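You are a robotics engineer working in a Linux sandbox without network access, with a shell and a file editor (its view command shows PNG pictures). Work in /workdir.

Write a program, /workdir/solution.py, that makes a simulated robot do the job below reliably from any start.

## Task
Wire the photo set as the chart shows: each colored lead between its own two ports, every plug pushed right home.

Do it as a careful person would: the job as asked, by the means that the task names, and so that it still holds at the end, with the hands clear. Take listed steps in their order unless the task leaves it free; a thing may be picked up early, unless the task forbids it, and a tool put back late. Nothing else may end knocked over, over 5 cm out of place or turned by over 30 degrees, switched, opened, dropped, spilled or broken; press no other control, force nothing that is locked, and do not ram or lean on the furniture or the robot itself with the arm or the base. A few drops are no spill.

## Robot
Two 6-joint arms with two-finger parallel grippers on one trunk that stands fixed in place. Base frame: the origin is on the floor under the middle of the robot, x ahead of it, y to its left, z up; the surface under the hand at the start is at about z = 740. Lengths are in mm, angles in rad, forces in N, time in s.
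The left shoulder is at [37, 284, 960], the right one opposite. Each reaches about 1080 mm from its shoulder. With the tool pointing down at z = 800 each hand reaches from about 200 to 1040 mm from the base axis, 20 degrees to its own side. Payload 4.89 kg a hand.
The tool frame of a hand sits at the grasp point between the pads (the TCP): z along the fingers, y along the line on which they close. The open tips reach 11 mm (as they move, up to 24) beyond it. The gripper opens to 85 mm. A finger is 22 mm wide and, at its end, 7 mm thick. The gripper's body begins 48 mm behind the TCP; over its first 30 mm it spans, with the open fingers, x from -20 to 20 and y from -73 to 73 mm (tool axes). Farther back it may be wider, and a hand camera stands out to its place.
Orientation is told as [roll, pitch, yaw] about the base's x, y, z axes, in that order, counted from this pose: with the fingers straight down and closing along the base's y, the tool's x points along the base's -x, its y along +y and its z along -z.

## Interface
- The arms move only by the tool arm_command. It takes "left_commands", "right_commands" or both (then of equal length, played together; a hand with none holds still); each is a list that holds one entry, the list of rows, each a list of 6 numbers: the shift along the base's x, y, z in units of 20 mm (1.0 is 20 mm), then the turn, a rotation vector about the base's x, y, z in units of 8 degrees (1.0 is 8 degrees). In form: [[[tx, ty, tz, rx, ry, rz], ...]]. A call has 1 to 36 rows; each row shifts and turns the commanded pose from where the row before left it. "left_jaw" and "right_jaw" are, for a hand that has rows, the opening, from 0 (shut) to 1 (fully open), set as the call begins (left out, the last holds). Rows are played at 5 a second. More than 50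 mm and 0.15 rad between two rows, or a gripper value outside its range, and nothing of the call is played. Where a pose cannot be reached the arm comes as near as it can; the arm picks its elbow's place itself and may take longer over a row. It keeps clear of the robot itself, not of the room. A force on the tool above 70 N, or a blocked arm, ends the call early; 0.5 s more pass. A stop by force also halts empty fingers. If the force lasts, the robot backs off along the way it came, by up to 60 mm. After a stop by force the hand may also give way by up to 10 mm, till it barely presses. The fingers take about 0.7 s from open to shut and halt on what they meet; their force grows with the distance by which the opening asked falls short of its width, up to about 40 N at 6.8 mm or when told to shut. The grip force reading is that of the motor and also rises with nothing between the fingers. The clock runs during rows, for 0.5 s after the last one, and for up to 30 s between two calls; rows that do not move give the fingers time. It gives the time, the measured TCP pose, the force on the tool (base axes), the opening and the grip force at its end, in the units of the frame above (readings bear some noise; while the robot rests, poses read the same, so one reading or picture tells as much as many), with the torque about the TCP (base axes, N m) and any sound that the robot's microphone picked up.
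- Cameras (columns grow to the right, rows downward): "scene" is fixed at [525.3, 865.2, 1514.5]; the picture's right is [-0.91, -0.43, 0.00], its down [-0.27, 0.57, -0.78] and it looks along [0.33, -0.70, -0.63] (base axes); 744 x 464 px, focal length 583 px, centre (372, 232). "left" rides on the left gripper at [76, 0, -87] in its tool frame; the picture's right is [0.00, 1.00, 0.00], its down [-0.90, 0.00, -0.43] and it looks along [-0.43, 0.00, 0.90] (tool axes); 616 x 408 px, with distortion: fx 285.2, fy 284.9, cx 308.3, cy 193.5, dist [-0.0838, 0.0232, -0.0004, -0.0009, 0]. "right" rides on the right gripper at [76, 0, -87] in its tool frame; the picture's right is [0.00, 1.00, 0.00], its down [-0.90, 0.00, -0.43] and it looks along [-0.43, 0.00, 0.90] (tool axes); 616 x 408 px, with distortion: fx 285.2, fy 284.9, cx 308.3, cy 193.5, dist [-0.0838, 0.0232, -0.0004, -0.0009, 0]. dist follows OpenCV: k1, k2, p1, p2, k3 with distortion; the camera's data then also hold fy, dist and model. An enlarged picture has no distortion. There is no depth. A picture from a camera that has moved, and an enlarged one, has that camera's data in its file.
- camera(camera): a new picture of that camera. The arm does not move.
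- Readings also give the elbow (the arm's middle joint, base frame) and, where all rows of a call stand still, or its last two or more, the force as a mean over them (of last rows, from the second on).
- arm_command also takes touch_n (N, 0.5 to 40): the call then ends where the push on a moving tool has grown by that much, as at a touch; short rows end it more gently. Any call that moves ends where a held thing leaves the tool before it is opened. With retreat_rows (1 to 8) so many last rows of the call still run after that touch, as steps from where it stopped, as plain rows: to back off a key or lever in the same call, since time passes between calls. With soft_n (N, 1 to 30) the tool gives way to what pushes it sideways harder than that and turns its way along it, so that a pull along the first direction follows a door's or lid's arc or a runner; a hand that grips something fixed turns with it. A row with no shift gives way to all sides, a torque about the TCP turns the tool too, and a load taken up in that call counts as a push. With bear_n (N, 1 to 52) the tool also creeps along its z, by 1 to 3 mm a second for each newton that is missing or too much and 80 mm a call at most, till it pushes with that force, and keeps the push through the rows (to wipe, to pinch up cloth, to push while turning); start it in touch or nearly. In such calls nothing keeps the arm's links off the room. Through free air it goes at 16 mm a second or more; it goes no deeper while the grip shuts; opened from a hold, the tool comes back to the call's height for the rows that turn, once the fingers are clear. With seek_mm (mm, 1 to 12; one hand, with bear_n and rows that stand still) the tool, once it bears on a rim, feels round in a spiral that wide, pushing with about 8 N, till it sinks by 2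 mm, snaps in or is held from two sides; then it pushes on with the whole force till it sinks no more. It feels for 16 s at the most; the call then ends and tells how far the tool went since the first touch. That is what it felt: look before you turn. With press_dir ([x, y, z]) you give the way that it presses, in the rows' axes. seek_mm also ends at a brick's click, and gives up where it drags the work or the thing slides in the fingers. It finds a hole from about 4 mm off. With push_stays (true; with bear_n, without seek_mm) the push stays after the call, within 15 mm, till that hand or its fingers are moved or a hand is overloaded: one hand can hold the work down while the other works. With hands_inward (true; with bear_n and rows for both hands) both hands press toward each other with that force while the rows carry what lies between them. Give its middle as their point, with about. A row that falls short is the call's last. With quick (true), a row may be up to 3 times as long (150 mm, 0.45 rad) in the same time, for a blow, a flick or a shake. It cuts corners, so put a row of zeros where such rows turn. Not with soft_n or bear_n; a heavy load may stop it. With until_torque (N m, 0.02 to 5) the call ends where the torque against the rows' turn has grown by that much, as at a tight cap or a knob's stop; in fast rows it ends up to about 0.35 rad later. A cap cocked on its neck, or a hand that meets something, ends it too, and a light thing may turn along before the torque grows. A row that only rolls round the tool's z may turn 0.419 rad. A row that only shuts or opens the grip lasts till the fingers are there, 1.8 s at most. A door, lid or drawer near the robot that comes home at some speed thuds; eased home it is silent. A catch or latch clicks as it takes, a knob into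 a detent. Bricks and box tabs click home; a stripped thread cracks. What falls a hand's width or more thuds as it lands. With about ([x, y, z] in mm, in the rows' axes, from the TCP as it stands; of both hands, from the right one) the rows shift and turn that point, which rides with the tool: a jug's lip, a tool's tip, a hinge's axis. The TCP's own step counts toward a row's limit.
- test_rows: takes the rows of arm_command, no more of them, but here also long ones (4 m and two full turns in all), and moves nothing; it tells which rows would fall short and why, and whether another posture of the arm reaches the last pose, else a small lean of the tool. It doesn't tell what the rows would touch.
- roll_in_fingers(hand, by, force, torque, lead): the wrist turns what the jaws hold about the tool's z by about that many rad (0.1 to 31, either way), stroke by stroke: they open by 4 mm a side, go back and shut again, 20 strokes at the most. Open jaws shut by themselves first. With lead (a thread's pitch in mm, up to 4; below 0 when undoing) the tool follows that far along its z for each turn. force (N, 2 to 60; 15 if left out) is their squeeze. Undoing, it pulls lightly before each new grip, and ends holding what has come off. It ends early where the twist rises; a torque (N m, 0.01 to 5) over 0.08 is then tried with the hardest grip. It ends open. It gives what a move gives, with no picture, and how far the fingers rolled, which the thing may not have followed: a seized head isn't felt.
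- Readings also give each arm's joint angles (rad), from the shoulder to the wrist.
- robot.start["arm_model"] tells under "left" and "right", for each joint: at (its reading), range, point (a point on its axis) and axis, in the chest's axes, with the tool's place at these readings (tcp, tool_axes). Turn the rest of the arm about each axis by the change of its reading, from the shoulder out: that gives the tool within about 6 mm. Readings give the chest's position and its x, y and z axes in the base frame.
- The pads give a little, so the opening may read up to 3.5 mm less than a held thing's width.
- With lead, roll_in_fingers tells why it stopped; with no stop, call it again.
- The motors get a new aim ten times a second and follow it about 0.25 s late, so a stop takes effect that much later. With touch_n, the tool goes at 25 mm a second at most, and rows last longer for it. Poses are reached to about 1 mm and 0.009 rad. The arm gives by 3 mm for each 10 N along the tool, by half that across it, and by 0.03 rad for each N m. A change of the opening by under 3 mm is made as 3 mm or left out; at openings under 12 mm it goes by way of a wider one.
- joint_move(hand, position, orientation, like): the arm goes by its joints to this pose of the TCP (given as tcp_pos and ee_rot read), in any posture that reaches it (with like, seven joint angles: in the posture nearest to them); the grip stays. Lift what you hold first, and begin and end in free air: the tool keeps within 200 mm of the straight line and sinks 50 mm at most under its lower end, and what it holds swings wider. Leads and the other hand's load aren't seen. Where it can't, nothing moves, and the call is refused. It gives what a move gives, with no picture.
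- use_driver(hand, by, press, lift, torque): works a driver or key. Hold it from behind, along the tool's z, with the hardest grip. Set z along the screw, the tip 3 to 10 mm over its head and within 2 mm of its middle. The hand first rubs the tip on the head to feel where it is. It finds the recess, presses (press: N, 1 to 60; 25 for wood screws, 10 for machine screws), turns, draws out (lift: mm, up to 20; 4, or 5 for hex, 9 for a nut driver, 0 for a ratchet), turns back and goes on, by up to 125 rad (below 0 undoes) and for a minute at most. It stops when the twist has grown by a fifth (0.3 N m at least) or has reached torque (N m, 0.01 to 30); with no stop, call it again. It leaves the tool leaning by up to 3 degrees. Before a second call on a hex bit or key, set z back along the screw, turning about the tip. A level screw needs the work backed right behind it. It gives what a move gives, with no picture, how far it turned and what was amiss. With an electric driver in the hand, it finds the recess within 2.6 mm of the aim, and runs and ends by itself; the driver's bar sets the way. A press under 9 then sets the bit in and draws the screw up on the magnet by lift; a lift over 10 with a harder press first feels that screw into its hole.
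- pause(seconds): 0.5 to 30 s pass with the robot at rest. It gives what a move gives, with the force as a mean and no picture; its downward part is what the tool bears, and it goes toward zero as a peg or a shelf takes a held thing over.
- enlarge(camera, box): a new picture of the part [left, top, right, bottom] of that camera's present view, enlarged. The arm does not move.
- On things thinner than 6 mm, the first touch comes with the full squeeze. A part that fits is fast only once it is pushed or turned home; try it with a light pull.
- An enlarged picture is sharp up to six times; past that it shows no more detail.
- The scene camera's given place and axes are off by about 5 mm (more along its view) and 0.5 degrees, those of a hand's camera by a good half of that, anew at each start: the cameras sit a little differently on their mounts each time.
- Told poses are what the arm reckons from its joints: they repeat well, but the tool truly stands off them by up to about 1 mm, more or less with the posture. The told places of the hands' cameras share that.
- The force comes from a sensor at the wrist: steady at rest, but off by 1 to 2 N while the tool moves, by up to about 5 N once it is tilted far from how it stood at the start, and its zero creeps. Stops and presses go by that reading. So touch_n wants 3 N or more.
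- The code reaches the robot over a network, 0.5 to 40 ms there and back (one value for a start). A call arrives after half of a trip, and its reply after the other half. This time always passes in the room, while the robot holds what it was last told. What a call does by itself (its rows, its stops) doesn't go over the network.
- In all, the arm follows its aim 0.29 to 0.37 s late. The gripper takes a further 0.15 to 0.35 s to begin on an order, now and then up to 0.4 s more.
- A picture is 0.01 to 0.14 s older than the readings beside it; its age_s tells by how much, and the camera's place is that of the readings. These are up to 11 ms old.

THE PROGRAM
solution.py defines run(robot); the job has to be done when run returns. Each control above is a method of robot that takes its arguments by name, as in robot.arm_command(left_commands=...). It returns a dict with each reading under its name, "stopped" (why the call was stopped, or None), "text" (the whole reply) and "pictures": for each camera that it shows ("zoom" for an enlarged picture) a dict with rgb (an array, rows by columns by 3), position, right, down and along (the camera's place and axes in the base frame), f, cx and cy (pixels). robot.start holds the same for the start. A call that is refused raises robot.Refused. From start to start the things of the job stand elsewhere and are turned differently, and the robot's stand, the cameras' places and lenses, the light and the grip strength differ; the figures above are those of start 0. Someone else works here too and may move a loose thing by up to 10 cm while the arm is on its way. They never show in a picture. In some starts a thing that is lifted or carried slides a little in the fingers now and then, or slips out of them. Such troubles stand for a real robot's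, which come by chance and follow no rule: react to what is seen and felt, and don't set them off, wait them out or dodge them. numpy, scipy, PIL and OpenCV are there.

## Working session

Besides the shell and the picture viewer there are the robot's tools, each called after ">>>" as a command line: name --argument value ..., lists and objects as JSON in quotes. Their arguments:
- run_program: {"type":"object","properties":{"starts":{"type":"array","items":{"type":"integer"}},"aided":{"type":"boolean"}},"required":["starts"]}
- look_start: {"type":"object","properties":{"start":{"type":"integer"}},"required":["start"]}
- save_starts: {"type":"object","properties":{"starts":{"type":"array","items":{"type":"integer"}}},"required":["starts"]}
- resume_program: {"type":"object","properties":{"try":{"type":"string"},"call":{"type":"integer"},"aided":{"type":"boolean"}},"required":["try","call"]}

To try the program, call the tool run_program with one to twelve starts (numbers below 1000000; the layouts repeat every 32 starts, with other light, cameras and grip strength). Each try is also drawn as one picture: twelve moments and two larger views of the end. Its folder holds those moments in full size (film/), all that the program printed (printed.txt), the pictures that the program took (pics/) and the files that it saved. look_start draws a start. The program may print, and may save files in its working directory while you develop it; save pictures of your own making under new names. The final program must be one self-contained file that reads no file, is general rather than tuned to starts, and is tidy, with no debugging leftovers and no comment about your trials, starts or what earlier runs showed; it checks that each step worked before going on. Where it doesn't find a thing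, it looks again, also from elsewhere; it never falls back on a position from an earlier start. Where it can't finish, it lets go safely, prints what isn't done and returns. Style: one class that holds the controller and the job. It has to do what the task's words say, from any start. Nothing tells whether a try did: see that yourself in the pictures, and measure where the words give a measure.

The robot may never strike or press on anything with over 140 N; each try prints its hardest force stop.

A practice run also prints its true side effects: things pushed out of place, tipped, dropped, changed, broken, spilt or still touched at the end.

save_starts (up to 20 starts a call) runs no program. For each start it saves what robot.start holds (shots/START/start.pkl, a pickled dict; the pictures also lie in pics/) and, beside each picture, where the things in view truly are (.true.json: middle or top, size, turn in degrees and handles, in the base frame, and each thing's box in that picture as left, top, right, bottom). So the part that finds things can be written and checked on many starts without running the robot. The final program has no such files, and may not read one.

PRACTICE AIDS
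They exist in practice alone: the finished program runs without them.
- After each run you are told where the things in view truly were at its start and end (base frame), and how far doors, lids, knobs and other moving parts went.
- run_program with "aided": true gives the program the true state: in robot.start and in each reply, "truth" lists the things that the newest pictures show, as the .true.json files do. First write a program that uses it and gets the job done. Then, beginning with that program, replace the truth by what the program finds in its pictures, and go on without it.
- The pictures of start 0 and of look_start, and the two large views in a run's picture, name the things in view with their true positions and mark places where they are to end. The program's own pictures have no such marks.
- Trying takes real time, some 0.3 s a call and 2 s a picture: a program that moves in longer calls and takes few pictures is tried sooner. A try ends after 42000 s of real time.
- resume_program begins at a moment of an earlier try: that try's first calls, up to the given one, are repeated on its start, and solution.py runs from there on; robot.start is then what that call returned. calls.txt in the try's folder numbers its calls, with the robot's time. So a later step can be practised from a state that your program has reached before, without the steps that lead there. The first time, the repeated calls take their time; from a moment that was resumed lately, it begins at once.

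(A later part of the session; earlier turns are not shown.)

View /workdir/tmp/t0.png

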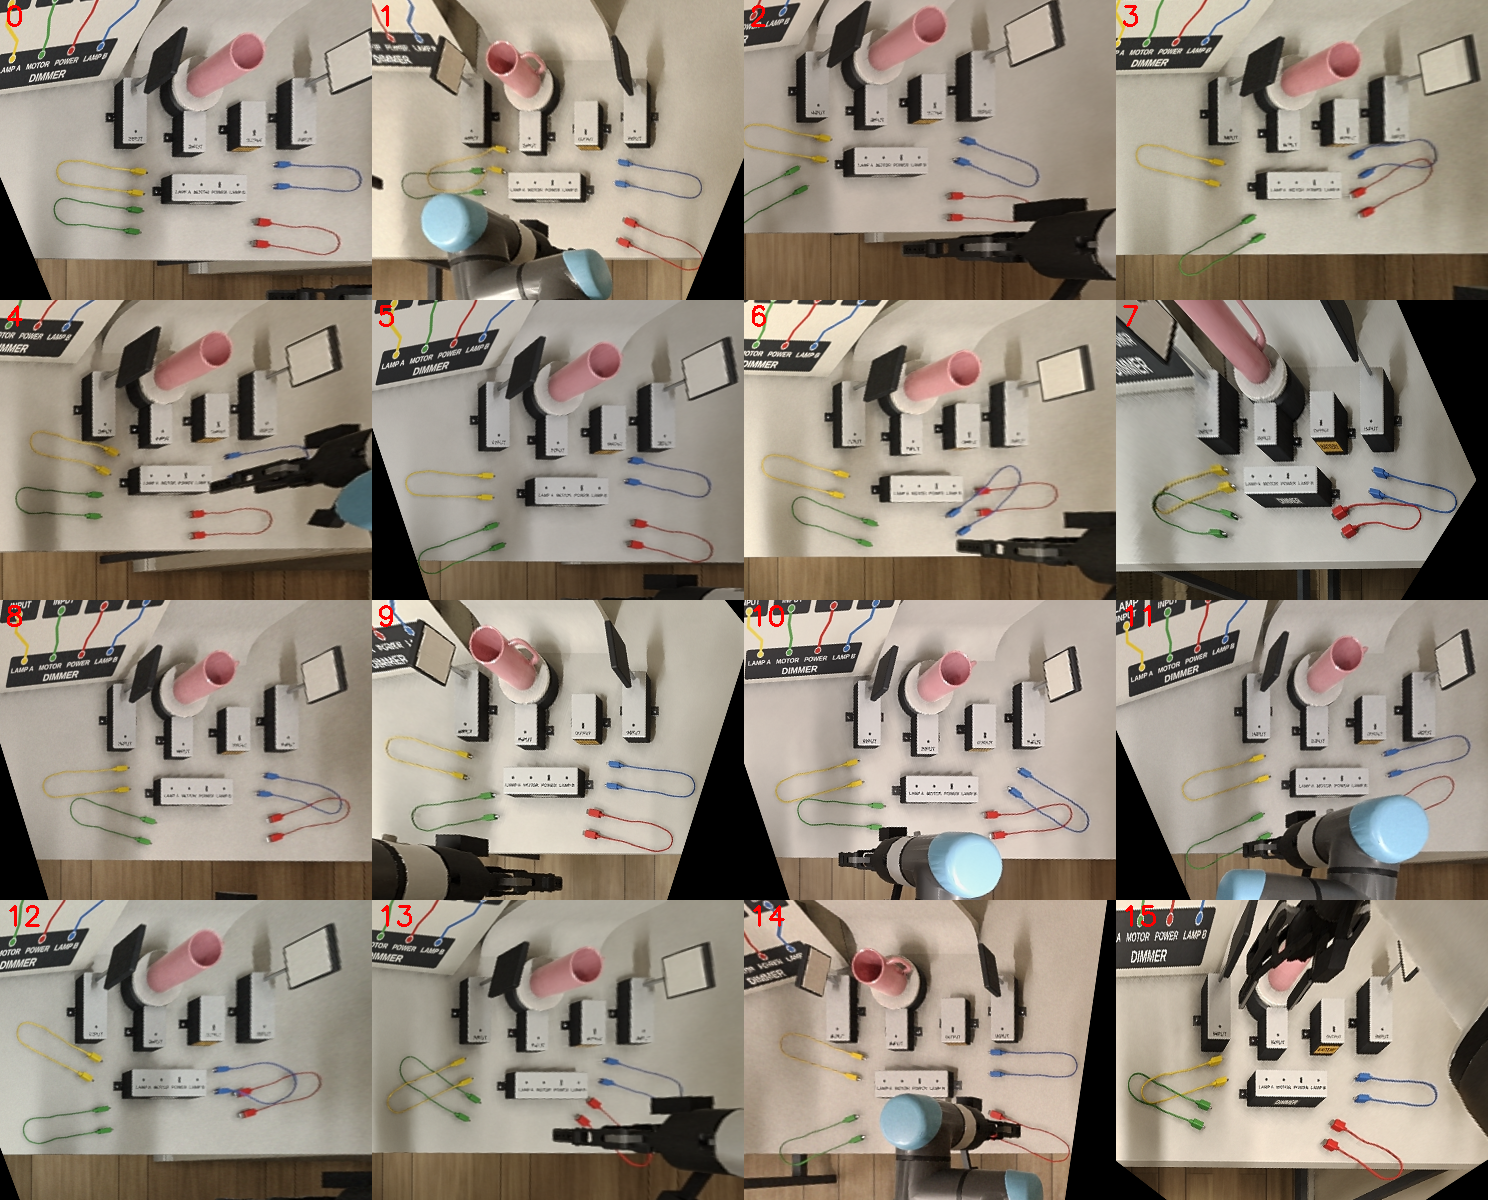

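View /workdir/tmp/t1.png

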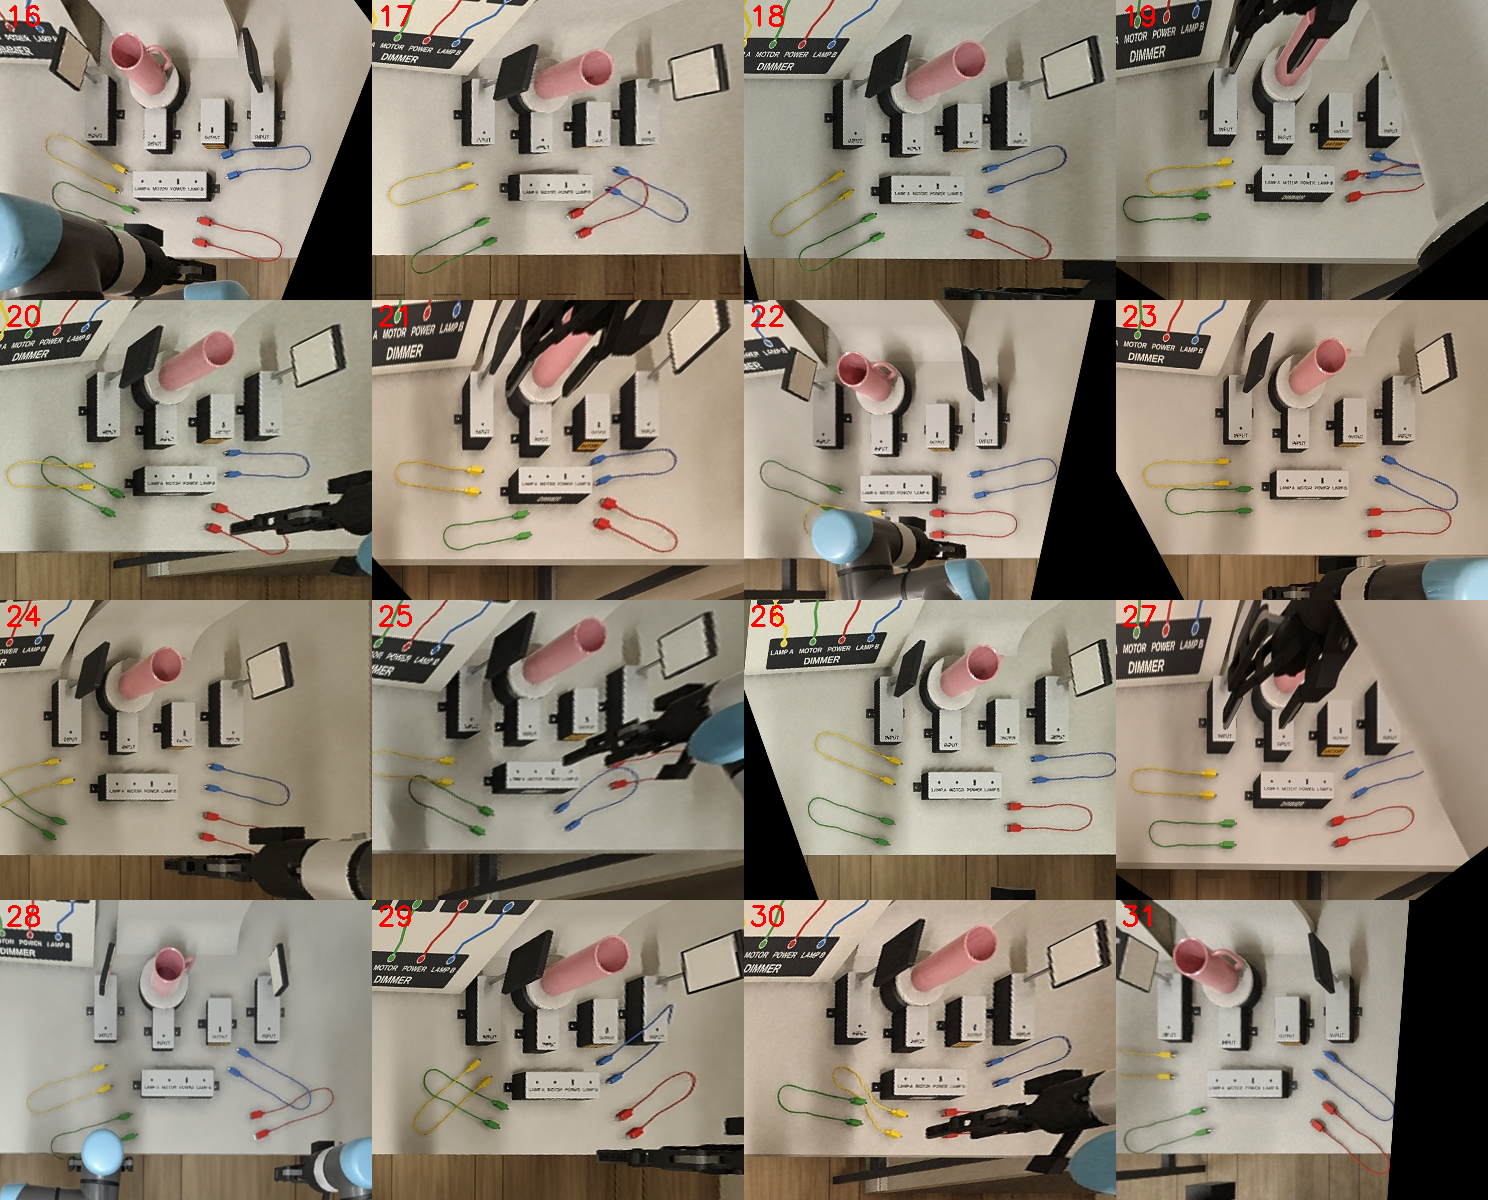

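```bash
cd /workdir; cat > tmp/base.py <<'E'
import numpy as np, cv2, pickle
from scipy.spatial.transform import Rotation as Rot
R0=np.diag([-1.,1.,-1.])
def rpy2R(r): return Rot.from_euler('xyz',r).as_matrix()@R0
class B:
    def __init__(s,robot):
        s.r=robot; s.last=robot.start; s.n=0
    def pose(s,h): return np.array(s.last[h+'_tcp_pos'],float), rpy2R(s.last[h+'_ee_rot'])
    def rows(s,p0,Ra,p,R,step=40,ang=0.13):
        d=np.array(p,float)-p0; rv=Rot.from_matrix(R@Ra.T).as_rotvec()
        n=max(1,int(np.ceil(max(np.linalg.norm(d)/step,np.linalg.norm(rv)/ang))))
        return [list(map(float,np.r_[d/n/20,rv/n/np.radians(8)]))]*n
    def move(s,h,p,R=None,jaw=None,step=40,ang=0.13,**k):
        p0,Ra=s.pose(h)
        if R is None:R=Ra
        rows=s.rows(p0,Ra,p,R,step,ang)
        while rows:
            a={h+'_commands':[rows[:36]]}; rows=rows[36:]
            if jaw is not None:a[h+'_jaw']=jaw
            s.last=s.r.arm_command(**a,**k)
            if s.last['stopped']: print('STOP',s.last['stopped']); break
        p1,R1=s.pose(h)
        print('move',h,np.round(p,1),'->',p1,'rot err',np.round(Rot.from_matrix(R1@R.T).as_rotvec(),4),'F',s.last[h+'_contact_force'],'w',s.last[h+'_grip_width'],'t',s.last['time'])
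        return s.last
    def save(s,pic,name):
        pickle.dump(dict(pic=pic,state={k:v for k,v in s.last.items() if k!='pictures'}),open(name+'.pkl','wb'))
        cv2.imwrite(name+'.png',pic['rgb'][:,:,::-1])
    def cam(s,c,name):
        r=s.r.camera(camera=c); p=r['pictures'][c]; s.save(p,name); return p
    def zoom(s,c,box,name):
        r=s.r.enlarge(camera=c,box=[int(b) for b in box]); p=r['pictures']['zoom']; s.save(p,name); return p
E
cat tmp/base.py > solution.py; cat >> solution.py <<'E'
def run(robot):
    b=B(robot)
    r=b.move('left',[810,0,900])
    print(r['text']); print(r.keys(), r['pictures'].keys())
    p=b.cam('left','a0')
    p=b.zoom('left',[108,0,508,265],'a1'); print({k:(v if k!='rgb' else v.shape) for k,v in p.items()})
    b.move('left',[805,-20,830],rpy2R([0,0.2,0]))
    b.cam('left','a2')
    p=b.zoom('left',[208,100,408,232],'a3'); print({k:(v if k!='rgb' else v.shape) for k,v in p.items()})
    b.move('left',[805,150,900],rpy2R([0,0,0]))
    b.move('left',[800,140,800],rpy2R([0,0,0]))
    b.cam('left','a4')
    p=b.zoom('left',[208,60,408,232],'a5'); print({k:(v if k!='rgb' else v.shape) for k,v in p.items()})
    b.move('right',[680,-190,790],rpy2R([0,0,0]))
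    b.cam('right','a6')
    p=b.zoom('right',[208,60,408,232],'a7')
    b.move('right',[680,-190,830],rpy2R([0,0,-1.57]))
    b.move('right',[680,-170,775],rpy2R([0,0,-1.57]))
    b.cam('right','a8')
    p=b.zoom('right',[208,100,408,280],'a9')
    print(b.last['text'])
E
```

```text
(no output)
```

>>> run_program --starts '[0]' --aided true

```text
start 0: the program ran to its end; ended at 14 s after 17 calls; force stops 0; side effects: none; picture: runs/004_start0/film.png
truly, at the start (base frame, mm): yellow lead middle [821.0, 275.0, 742.0]; yellow plug middle [775.0, 147.0, 746.0], turned 172.0 degrees; yellow plug middle [829.0, 139.0, 746.0], turned 172.0 degrees; green lead middle [724.0, 285.0, 742.0]; green plug middle [679.0, 156.0, 746.0], turned 172.0 degrees; green plug middle [733.0, 149.0, 746.0], turned 172.0 degrees; red lead middle [665.0, -322.0, 742.0]; red plug middle [652.0, -187.0, 746.0], turned -6.0 degrees; red plug middle [705.0, -193.0, 746.0], turned -6.0 degrees; blue lead middle [817.0, -377.0, 742.0]; blue plug middle [795.0, -242.0, 746.0], turned -2.0 degrees; blue plug middle [849.0, -244.0, 746.0], turned -2.0 degrees
truly, at the end (base frame, mm): yellow lead middle [821.0, 275.0, 742.0]; yellow plug middle [775.0, 147.0, 746.0], turned 172.0 degrees; yellow plug middle [829.0, 139.0, 746.0], turned 172.0 degrees; green lead middle [724.0, 285.0, 742.0]; green plug middle [679.0, 156.0, 746.0], turned 172.0 degrees; green plug middle [733.0, 149.0, 746.0], turned 172.0 degrees; red lead middle [665.0, -322.0, 742.0]; red plug middle [652.0, -187.0, 746.0], turned -6.0 degrees; red plug middle [705.0, -193.0, 746.0], turned -6.0 degrees; blue lead middle [817.0, -377.0, 742.0]; blue plug middle [795.0, -242.0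, 746.0], turned -2.0 degrees; blue plug middle [849.0, -244.0, 746.0], turned -2.0 degrees; sample mug middle [1033.0, 2.0, 830.0], turned -70.0 degrees; wiring chart middle [1132.0, 425.0, 873.0], turned -83.0 degrees
ct_force', 'right_wrist_torque', 'right_grip_width', 'right_gripper_force', 'right_joint angles', 'right_elbow', "left joints allow a turn about the tool's z of", 'chest position', 'chest axes', 'truth', 'pictures']) dict_keys([])
{'position': array([ 7.338e+02, -6.000e-01,  9.868e+02]), 'right': array([ 9.e-04,  1.e+00, -5.e-04]), 'down': array([ 9.032e-01, -7.000e-04,  4.291e-01]), 'along': array([ 4.291e-01, -8.000e-04, -9.032e-01]), 'f': 411.5, 'cx': 307.4, 'cy': 300.5, 'age_s': 0.041, 'rgb': (411, 616, 3)}
move left [805 -20 830] -> [805.8 -20.6 830.2] rot err [ 0.    -0.005  0.   ] F [-0.5, -0.1, -0.1] w 85.3 t 4.3
{'position': array([749.3, -21.2, 930.3]), 'right': array([ 1.2e-03,  1.0e+00, -9.0e-04]), 'down': array([ 9.695e-01, -9.000e-04,  2.451e-01]), 'along': array([ 0.2451, -0.0011, -0.9695]), 'f': 862.4, 'cx': 308.5, 'cy': 290.4, 'age_s': 0.055, 'rgb': (411, 616, 3)}
move left [805 150 900] -> [804.8 150.9 900.3] rot err [-0.004  0.003 -0.002] F [0.0, -0.4, 0.0] w 85.3 t 6.1
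move left [800 140 800] -> [799.6 139.4 800.6] rot err [ 0.003 -0.    -0.002] F [0.3, 0.5, -0.1] w 85.3 t 7.4
{'position': array([724.7, 138.4, 887.4]), 'right': array([0.0012, 1.    , 0.0024]), 'down': array([ 0.903 , -0.0021,  0.4296]), 'along': array([ 0.4296,  0.0016, -0.903 ]), 'f': 664.0, 'cx': 308.2, 'cy': 319.7, 'age_s': 0.055, 'rgb': (411, 616, 3)}
move right [ 680 -190  790] -> [ 680.  -190.4  789.7] rot err [-0.002  0.     0.   ] F [0.0, 0.1, -0.2] w 85.3 t 9.8
move right [ 680 -190  830] -> [ 679.6 -190.2  830.6] rot err [-0.002 -0.002  0.001] F [-0.1, -0.3, -0.3] w 85.3 t 13.1
move right [ 680 -170  775] -> [ 680.1 -170.5  774.5] rot err [-0.004 -0.002  0.003] F [0.3, -0.3, 0.1] w 85.3 t 14.2
time: 14.2
left_tcp_pos: [799.8, 139.4, 800.4]
left_ee_rot: [0.003, 0.0, -0.002]
left_contact_force: [0.2, 0.2, 0.0]
left_wrist_torque: [-0.02, 0.02, -0.02]
left_grip_width: 85.3
left_gripper_force: 0.2
left_joint angles: [0.194, 0.899, 0.0, 1.154, 2.054, 1.574, 0.192]
left_elbow: [385.0, 349.1, 1224.1]
right_tcp_pos: [680.1, -170.5, 774.5]
right_ee_rot: [0.002, -0.004, -1.567]
right_contact_force: [0.3, -0.3, 0.1]
right_wrist_torque: [0.04, 0.05, 0.01]
right_grip_width: 85.3
right_gripper_force: 0.1
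right_joint angles: [0.182, 0.691, 0.0, 1.642, 2.335, 1.574, 1.749]
right_elbow: [325.1, -364.0, 1286.9]
right joints allow a turn about the tool's z of: [1.222, -4.712]
chest position: [0.0, 0.1, 959.9]
chest axes: [[1.0, 0.0, -0.0001], [0.0, 1.0, 0.0], [0.0001, 0.0, 1.0]]
```

```bash
cd /workdir; ls runs/004_start0 runs/004_start0/*/; cat runs/004_start0/printed.txt | head -40; cat runs/004_start0/calls.txt | cut -c1-200; cat > tmp/mm.py <<'E'
import sys,cv2,numpy as np
out=sys.argv[1]; nc=int(sys.argv[2]); fs=sys.argv[3:]
ims=[cv2.imread(f) for f in fs]
H=max(i.shape[0] for i in ims); W=max(i.shape[1] for i in ims)
o=[]
for f,i in zip(fs,ims):
    c=np.zeros((H,W,3),np.uint8); c[:i.shape[0],:i.shape[1]]=i; cv2.putText(c,f.split('/')[-1][:-4],(3,14),0,0.5,(255,0,255),1); o.append(c)
while len(o)%nc:o.append(np.zeros((H,W,3),np.uint8))
cv2.imwrite(out,np.vstack([np.hstack(o[i:i+nc]) for i in range(0,len(o),nc)]))
E
python3 tmp/mm.py tmp/v.png 2 $(find runs/004_start0 -name 'a?.png' | sort)
```

```text
runs/004_start0:
a0.pkl
a0.png
a1.pkl
a1.png
a2.pkl
a2.png
a3.pkl
a3.png
a4.pkl
a4.png
a5.pkl
a5.png
a6.pkl
a6.png
a7.pkl
a7.png
a8.pkl
a8.png
a9.pkl
a9.png
calls.txt
film
film.png
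pics
printed.txt
solution.py

runs/004_start0/film/:
00_0s.png
01_0s.png
02_6s.png
03_6s.png
04_6s.png
05_6s.png
06_13s.png
07_13s.png
08_13s.png
09_13s.png
10_14s.png
11_14s.png

runs/004_start0/pics/:
000_left.json
000_left.png
000_right.json
000_right.png
000_scene.json
000_scene.png
002_left.json
002_left.png
003_zoom.json
003_zoom.png
005_left.json
005_left.png
006_zoom.json
006_zoom.png
010_left.json
010_left.png
011_zoom.json
011_zoom.png
013_right.json
013_right.png
014_zoom.json
014_zoom.png
018_right.json
018_right.png
019_zoom.json
019_zoom.png
move left [810   0 900] -> [8.089e+02 1.000e-01 8.998e+02] rot err [0. 0. 0.] F [-0.3, 0.2, 0.1] w 85.3 t 3.1
time: 3.1
left_tcp_pos: [808.9, 0.1, 899.8]
left_ee_rot: [0.0, 0.0, 0.0]
left_contact_force: [-0.3, 0.2, 0.1]
left_wrist_torque: [-0.05, -0.05, 0.0]
left_grip_width: 85.3
left_gripper_force: 0.0
left_joint angles: [0.354, 1.005, 0.0, 0.682, 1.688, 1.571, 0.354]
left_elbow: [393.9, 289.1, 1188.0]
right_tcp_pos: [666.0, -298.5, 1053.2]
right_ee_rot: [0.0, -0.002, 0.0]
right_contact_force: [-0.4, -0.1, -0.1]
right_wrist_torque: [0.01, -0.06, 0.01]
right_grip_width: 85.3
right_gripper_force: 0.1
right_joint angles: [-0.021, 0.281, 0.0, 1.477, 1.759, 1.571, -0.021]
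right_elbow: [177.9, -414.8, 1368.0]
left joints allow a turn about the tool's z of: [3.316, -2.618]
chest position: [-0.1, 0.1, 959.9]
chest axes: [[1.0, -0.0001, 0.0], [0.0001, 1.0, 0.0], [0.0, 0.0, 1.0]]
dict_keys(['stopped', 'text', 'time', 'left_tcp_pos', 'left_ee_rot', 'left_contact_force', 'left_wrist_torque', 'left_grip_width', 'left_gripper_force', 'left_joint angles', 'left_elbow', 'right_tcp_pos', 'right_ee_rot', 'right_contact_force', 'right_wrist_torque', 'right_grip_width', 'right_gripper_force', 'right_joint angles', 'right_elbow', "left joints allow a turn about the tool's z of", 'chest position', 'chest axes', 'truth', 'pictures']) dict_keys([])
{'position': array([ 7.338e+02, -6.000e-01,  9.868e+02]), 'right': array([ 9.e-04,  1.e+00, -5.e-04]), 'down': array([ 9.032e-01, -7.000e-04,  4.291e-01]), 'along': array([ 4.291e-01, -8.000e-04, -9.032e-01]), 'f': 411.5, 'cx': 307.4, 'cy': 300.5, 'age_s': 0.041, 'rgb': (411, 616, 3)}
move left [805 -20 830] -> [805.8 -20.6 830.2] rot err [ 0.    -0.005  0.   ] F [-0.5, -0.1, -0.1] w 85.3 t 4.3
{'position': array([749.3, -21.2, 930.3]), 'right': array([ 1.2e-03,  1.0e+00, -9.0e-04]), 'down': array([ 9.695e-01, -9.000e-04,  2.451e-01]), 'along': array([ 0.2451, -0.0011, -0.9695]), 'f': 862.4, 'cx': 308.5, 'cy': 290.4, 'age_s': 0.055, 'rgb': (411, 616, 3)}
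move left [805 150 900] -> [804.8 150.9 900.3] rot err [-0.004  0.003 -0.002] F [0.0, -0.4, 0.0] w 85.3 t 6.1
move left [800 140 800] -> [799.6 139.4 800.6] rot err [ 0.003 -0.    -0.002] F [0.3, 0.5, -0.1] w 85.3 t 7.4
{'position': array([724.7, 138.4, 887.4]), 'right': array([0.0012, 1.    , 0.0024]), 'down': array([ 0.903 , -0.0021,  0.4296]), 'along': array([ 0.4296,  0.0016, -0.903 ]), 'f': 664.0, 'cx': 308.2, 'cy': 319.7, 'age_s': 0.055, 'rgb': (411, 616, 3)}
move right [ 680 -190  790] -> [ 680.  -190.4  789.7] rot err [-0.002  0.     0.   ] F [0.0, 0.1, -0.2] w 85.3 t 9.8
move right [ 680 -190  830] -> [ 679.6 -190.2  830.6] rot err [-0.002 -0.002  0.001] F [-0.1, -0.3, -0.3] w 85.3 t 13.1
move right [ 680 -170  775] -> [ 680.1 -170.5  774.5] rot err [-0.004 -0.002  0.003] F [0.3, -0.3, 0.1] w 85.3 t 14.2
time: 14.2
left_tcp_pos: [799.8, 139.4, 800.4]
left_ee_rot: [0.003, 0.0, -0.002]
left_contact_force: [0.2, 0.2, 0.0]
left_wrist_torque: [-0.02, 0.02, -0.02]
left_grip_width: 85.3
left_gripper_force: 0.2
left_joint angles: [0.194, 0.899, 0.0, 1.154, 2.054, 1.574, 0.192]
left_elbow: [385.0, 349.1, 1224.1]
1 3.1 s arm_command
2 3.1 s camera
3 3.1 s enlarge
4 4.3 s arm_command
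5 4.3 s camera
6 4.4 s enlarge
7 6.1 s arm_command
8 7.4 s arm_command
9 7.4 s camera
10 7.4 s enlarge
11 9.8 s arm_command
12 9.8 s camera
13 9.8 s enlarge
14 13.1 s arm_command
15 14.2 s arm_command
16 14.2 s camera
17 14.2 s enlarge
```

View /workdir/tmp/v.png

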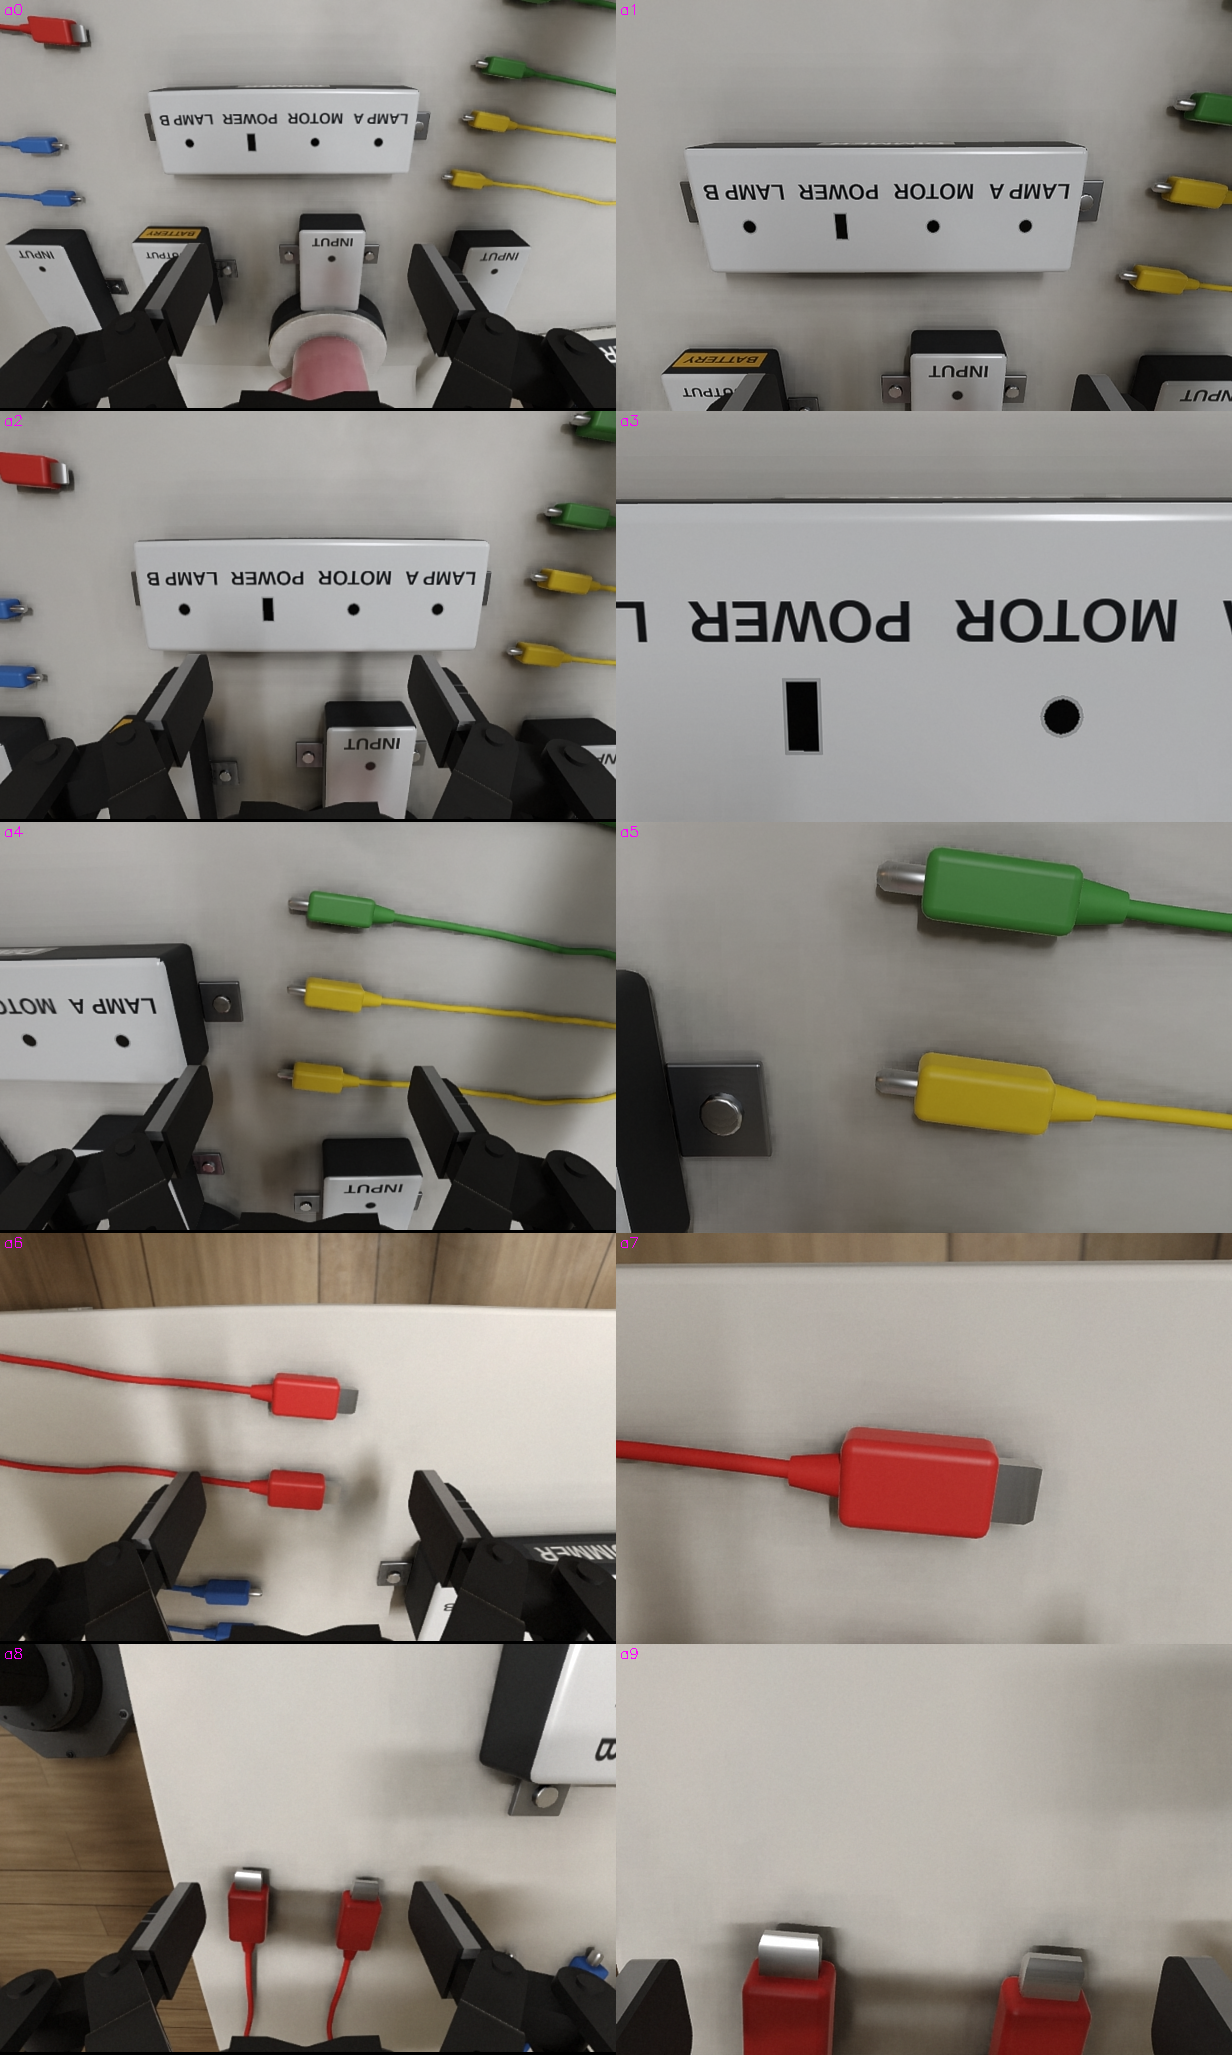

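```bash
cd /workdir; cat > tmp/geo.py <<'E'
import numpy as np, cv2, pickle
np.set_printoptions(precision=1,suppress=True,linewidth=160)
def load(f): return pickle.load(open(f,'rb'))['pic']
def ray(p,uv):
    K=np.array([[p['f'],0,p['cx']],[0,p.get('fy',p['f']),p['cy']],[0,0,1]])
    x=cv2.undistortPoints(np.array([[uv]],float),K,np.array(p.get('dist',np.zeros(5)),float))[0,0]
    d=x[0]*p['right']+x[1]*p['down']+p['along']; return d/np.linalg.norm(d)
def tri(obs):
    A=np.zeros((3,3));b=np.zeros(3)
    for p,uv in obs:
        d=ray(p,uv);M=np.eye(3)-np.outer(d,d);A+=M;b+=M@p['position']
    return np.linalg.solve(A,b)
def onz(p,uv,z):
    d=ray(p,uv); return p['position']+d*(z-p['position'][2])/d[2]
E
cat > tmp/t1.py <<'E'
from geo import *
a={i:load(f'../runs/004_start0/a{i}.pkl') for i in range(10)}
print(tri([(a[0],(378,142)),(a[2],(437,198)),(a[4],(122,219))]))
print(tri([(a[0],(315,142)),(a[2],(353,198)),(a[4],(29,218))]))
print(tri([(a[0],(251,142)),(a[2],(268,198))]))
print(tri([(a[0],(189,143)),(a[2],(184,198))]))
print('turn',tri([(a[0],(331,258)),(a[2],(370,354))]))
print('lampL',tri([(a[0],(494,271)),(a[4],(370,383))]))
for uv in [(135,130),(489,131),(478,240),(147,239)]: print(onz(a[2],uv,778))
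for uv in [(786,682),(817,682),(818,751),(789,750),(1044,716),(1080,716),(1040,716),(1084,716)]: print(onz(a[3],(uv[0]-616,uv[1]-411),778))
print('yellow')
for uv in [(876,1082),(916,1084),(1054,1102),(1096,1107),(985,1062),(978,1128),(900,1070),(898,1094),(1060,1086),(1057,1120),(1150,1104),(1149,1120)]: print(onz(a[5],(uv[0]-616,uv[1]-822),746.5))
print('red')
for uv in [(1039,1495),(994,1490),(840,1477),(790,1471),(1020,1463),(1016,1523)]: print(onz(a[7],(uv[0]-616,uv[1]-1233),748))
E
cd tmp; python3 t1.py; cd ..
cat tmp/base.py > solution.py; cat >> solution.py <<'E'
def run(robot):
    b=B(robot)
    # right camera looks at left gripper from the side
    b.move('left',[650,130,950],jaw=13/85)
    b.move('right',[650,-170,1000],rpy2R([0,0,-1.57]),jaw=0.4)
    b.move('right',[650,-110,930],Rot.from_rotvec([1.1,0,0]).as_matrix()@rpy2R([0,0,-1.57]))
    b.cam('right','a0')
    b.zoom('right',[158,100,458,300],'a1')
    b.cam('left','a2')
    b.move('left',[650,130,950],rpy2R([0,0,-1.57]))
    b.cam('right','a3')
    b.move('left',[650,130,950],rpy2R([0,0,-1.57]),jaw=0.4)
    b.r.pause(seconds=1)
    b.cam('right','a4')
    b.cam('scene','a5')
E
```

```text
[790.7  51.9 776.2]
[790.9   3.9 775.6]
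[790.  -43.6 778.6]
[791.4 -93.  773.9]
turn [899.6  20.  776.2]
lampL [916.4 179.7 777.9]
[ 752.4 -114.4  778. ]
[753.   76.1 778. ]
[816.3  79.2 778. ]
[ 815.4 -116.6  778. ]
[784.2 -46.5 778. ]
[784.2 -40.8 778. ]
[797.2 -41.1 778. ]
[797.  -46.4 778. ]
[790.6   0.5 778. ]
[790.6   7.1 778. ]
[790.6  -0.2 778. ]
[790.6   7.8 778. ]
yellow
[776.8 127.8 746.5]
[777.3 136.8 746.5]
[781.8 168.3 746.5]
[783.  178.1 746.5]
[772.1 152.2 746.5]
[788.2 151.2 746.5]
[774.  133.3 746.5]
[779.7 132.7 746.5]
[777.9 169.4 746.5]
[786.2 169.4 746.5]
[782.3 190.4 746.5]
[786.3 190.7 746.5]
red
[ 651.2 -166.7  748. ]
[ 650.1 -176.   748. ]
[ 647.4 -207.3  748. ]
[ 646.1 -217.3  748. ]
[ 644.4 -171.   748. ]
[ 657.4 -171.   748. ]
```

>>> run_program --starts '[0]'

```text
start 0: the program ran to its end; ended at 14 s after 12 calls; force stops 0; side effects: none; picture: runs/005_start0/film.png
truly, at the start (base frame, mm): yellow lead middle [821.0, 275.0, 742.0]; yellow plug middle [775.0, 147.0, 746.0], turned 172.0 degrees; yellow plug middle [829.0, 139.0, 746.0], turned 172.0 degrees; green lead middle [724.0, 285.0, 742.0]; green plug middle [679.0, 156.0, 746.0], turned 172.0 degrees; green plug middle [733.0, 149.0, 746.0], turned 172.0 degrees; red lead middle [665.0, -322.0, 742.0]; red plug middle [652.0, -187.0, 746.0], turned -6.0 degrees; red plug middle [705.0, -193.0, 746.0], turned -6.0 degrees; blue lead middle [817.0, -377.0, 742.0]; blue plug middle [795.0, -242.0, 746.0], turned -2.0 degrees; blue plug middle [849.0, -244.0, 746.0], turned -2.0 degrees
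truly, at the end (base frame, mm): yellow lead middle [821.0, 275.0, 742.0]; yellow plug middle [775.0, 147.0, 746.0], turned 172.0 degrees; yellow plug middle [829.0, 139.0, 746.0], turned 172.0 degrees; green lead middle [724.0, 285.0, 742.0]; green plug middle [679.0, 156.0, 746.0], turned 172.0 degrees; green plug middle [733.0, 149.0, 746.0], turned 172.0 degrees; red lead middle [665.0, -322.0, 742.0]; red plug middle [652.0, -187.0, 746.0], turned -6.0 degrees; red plug middle [705.0, -193.0, 746.0], turned -6.0 degrees; blue lead middle [817.0, -377.0, 742.0]; blue plug middle [795.0, -242.0, 746.0], turned -2.0 degrees; blue plug middle [849.0, -244.0, 746.0], turned -2.0 degrees; sample mug middle [1033.0, 2.0, 830.0], turned -70.0 degrees
move left [650 130 950] -> [650.7 130.  950. ] rot err [0.002 0.    0.   ] F [-0.1, 0.7, 0.1] w 13.3 t 1.9
move right [ 650 -170 1000] -> [ 650.6 -169.4 1000. ] rot err [ 0.     0.002 -0.003] F [-0.4, -0.5, 0.2] w 34.3 t 5.2
move right [ 650 -110  930] -> [ 649.7 -110.7  930.2] rot err [-0.001  -0.0016 -0.    ] F [-0.9, -1.1, 1.6] w 34.3 t 7.9
move left [650 130 950] -> [650.5 130.3 950.1] rot err [-0.002 -0.     0.001] F [-0.1, 0.3, 0.4] w 13.3 t 11.2
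move left [650 130 950] -> [650.5 130.3 950.1] rot err [-0.002 -0.     0.001] F [0.0, 0.4, 0.2] w 34.0 t 12.8
```

```bash
cd /workdir; python3 tmp/mm.py tmp/v.png 2 runs/005_start0/a?.png
```

```text
(no output)
```

View /workdir/tmp/v.png

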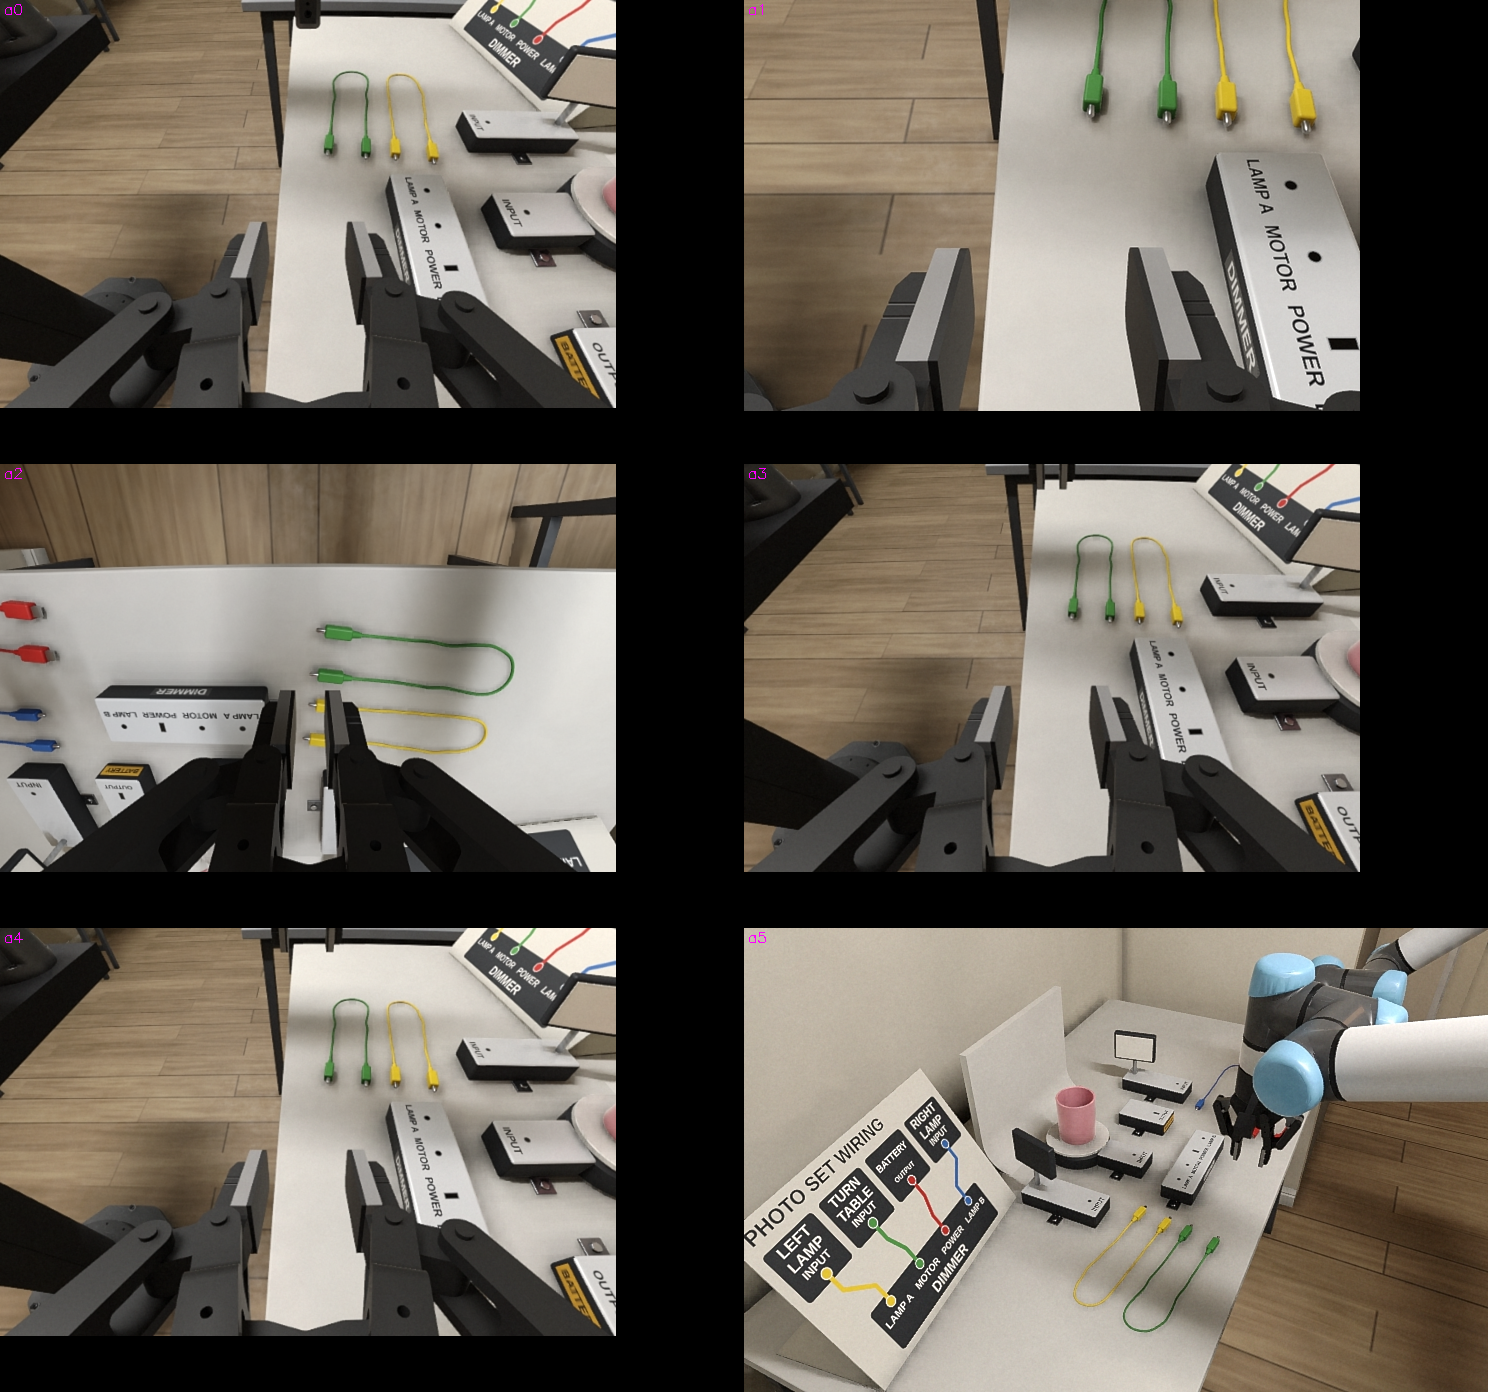

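```bash
cd /workdir; cat >> tmp/base.py <<'E'
    def zoomat(s,c,P,half,name):
        p=s.r.start['pictures']['scene']
        v=np.array(P)-p['position']; u=p['cx']+p['f']*(v@p['right'])/(v@p['along']); w=p['cy']+p['f']*(v@p['down'])/(v@p['along'])
        return s.zoom(c,[max(0,u-half*1.5),max(0,w-half),min(744,u+half*1.5),min(464,w+half)],name)
    def truth(s):
        r=s.r.camera(camera='scene')
        for t in r['truth']:
            if 'plug' in t['name']: print('   ',t['name'],t['centre'],t.get('yaw'),t.get('tilt'),t.get('foot_top_z'))
        return r
Z=np.array([0,0,1.])
def toolR(d,up,a):
    z=d*np.cos(a)-up*np.sin(a); x=d*np.sin(a)+up*np.cos(a)
    return np.c_[x,np.cross(z,x),z]
def pick(b,h,centre,yaw,a,w=13):
    d=np.array([np.cos(np.radians(yaw+90)),np.sin(np.radians(yaw+90)),0])
    front=np.array([centre[0],centre[1],746.5])+11*d
    R=toolR(d,Z,a)
    corner=front-16*d; corner[2]=741.0
    p=corner-R@np.array([-11,0,24.])
    b.move(h,p+[0,0,120],R,jaw=(w+18)/85)
    b.move(h,p+[0,0,10],R)
    b.move(h,p,R,step=4)
    b.last=b.r.arm_command(**{h+'_commands':[[[0]*6]*4],h+'_jaw':0})
    print('grip',b.last[h+'_grip_width'],b.last[h+'_gripper_force'],b.last[h+'_contact_force'])
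    p1,R1=b.pose(h)
    return R1.T@(front+9*d-p1)
def insert(b,h,tip,port,u,a,tag):
    R=toolR(-Z,np.array(u,float),a)
    p=np.array(port)-R@tip
    b.move(h,p+[0,0,70],R)
    b.move(h,p+[0,0,4],R,step=20)
    b.cam(h,tag+'0')
    b.zoomat('scene',port,50,tag+'1')
    b.last=b.r.arm_command(**{h+'_commands':[[[0]*6]*3]},bear_n=30,seek_mm=5,press_dir=[0,0,-1])
    print(b.last['text'].split('left_tcp')[0], b.last['stopped'], b.pose(h)[0]+b.pose(h)[1]@tip, b.last[h+'_contact_force'],b.last[h+'_wrist_torque'])
    print({k:v for k,v in b.last.items() if not k.startswith(('left_','right_','chest','text','truth'))})
    b.cam(h,tag+'2')
    b.zoomat('scene',port,50,tag+'3')
    b.last=b.r.arm_command(**{h+'_commands':[[[0]*6]*4],h+'_jaw':30/85})
    p,R=b.pose(h)
    b.move(h,p-R[:,2]*60)
    b.move(h,p-R[:,2]*60+[-50,0,120])
E
cat tmp/base.py > solution.py; cat >> solution.py <<'E'
def run(robot):
    b=B(robot)
    sc=robot.start['pictures']['scene']
    R=np.c_[sc['right'],np.cross(sc['down'],sc['right']),sc['down']]
    b.move('left',[740,300,920],R,jaw=13/85)
    b.zoomat('scene',np.array([740,300,920])-R[:,2]*90,110,'a0')
    R2=R@Rot.from_rotvec([0,0,1.57]).as_matrix()
    b.move('left',[740,300,920],R2,jaw=30/85)
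    b.zoomat('scene',np.array([740,300,920])-R[:,2]*90,110,'a1')
    a=np.radians(38)
    tip=pick(b,'left',[829,139],172,a)
    print(tip)
    b.cam('left','a2')
    b.move('left',b.pose('left')[0]+[0,0,80],step=20)
    b.cam('left','a3')
    b.truth()
    insert(b,'left',tip,[916.4,179.7,776.5],[-1,0,0],a,'b')
    b.truth()
    b.zoomat('scene',[830,200,760],100,'b4')
E
```

```text
(no output)
```

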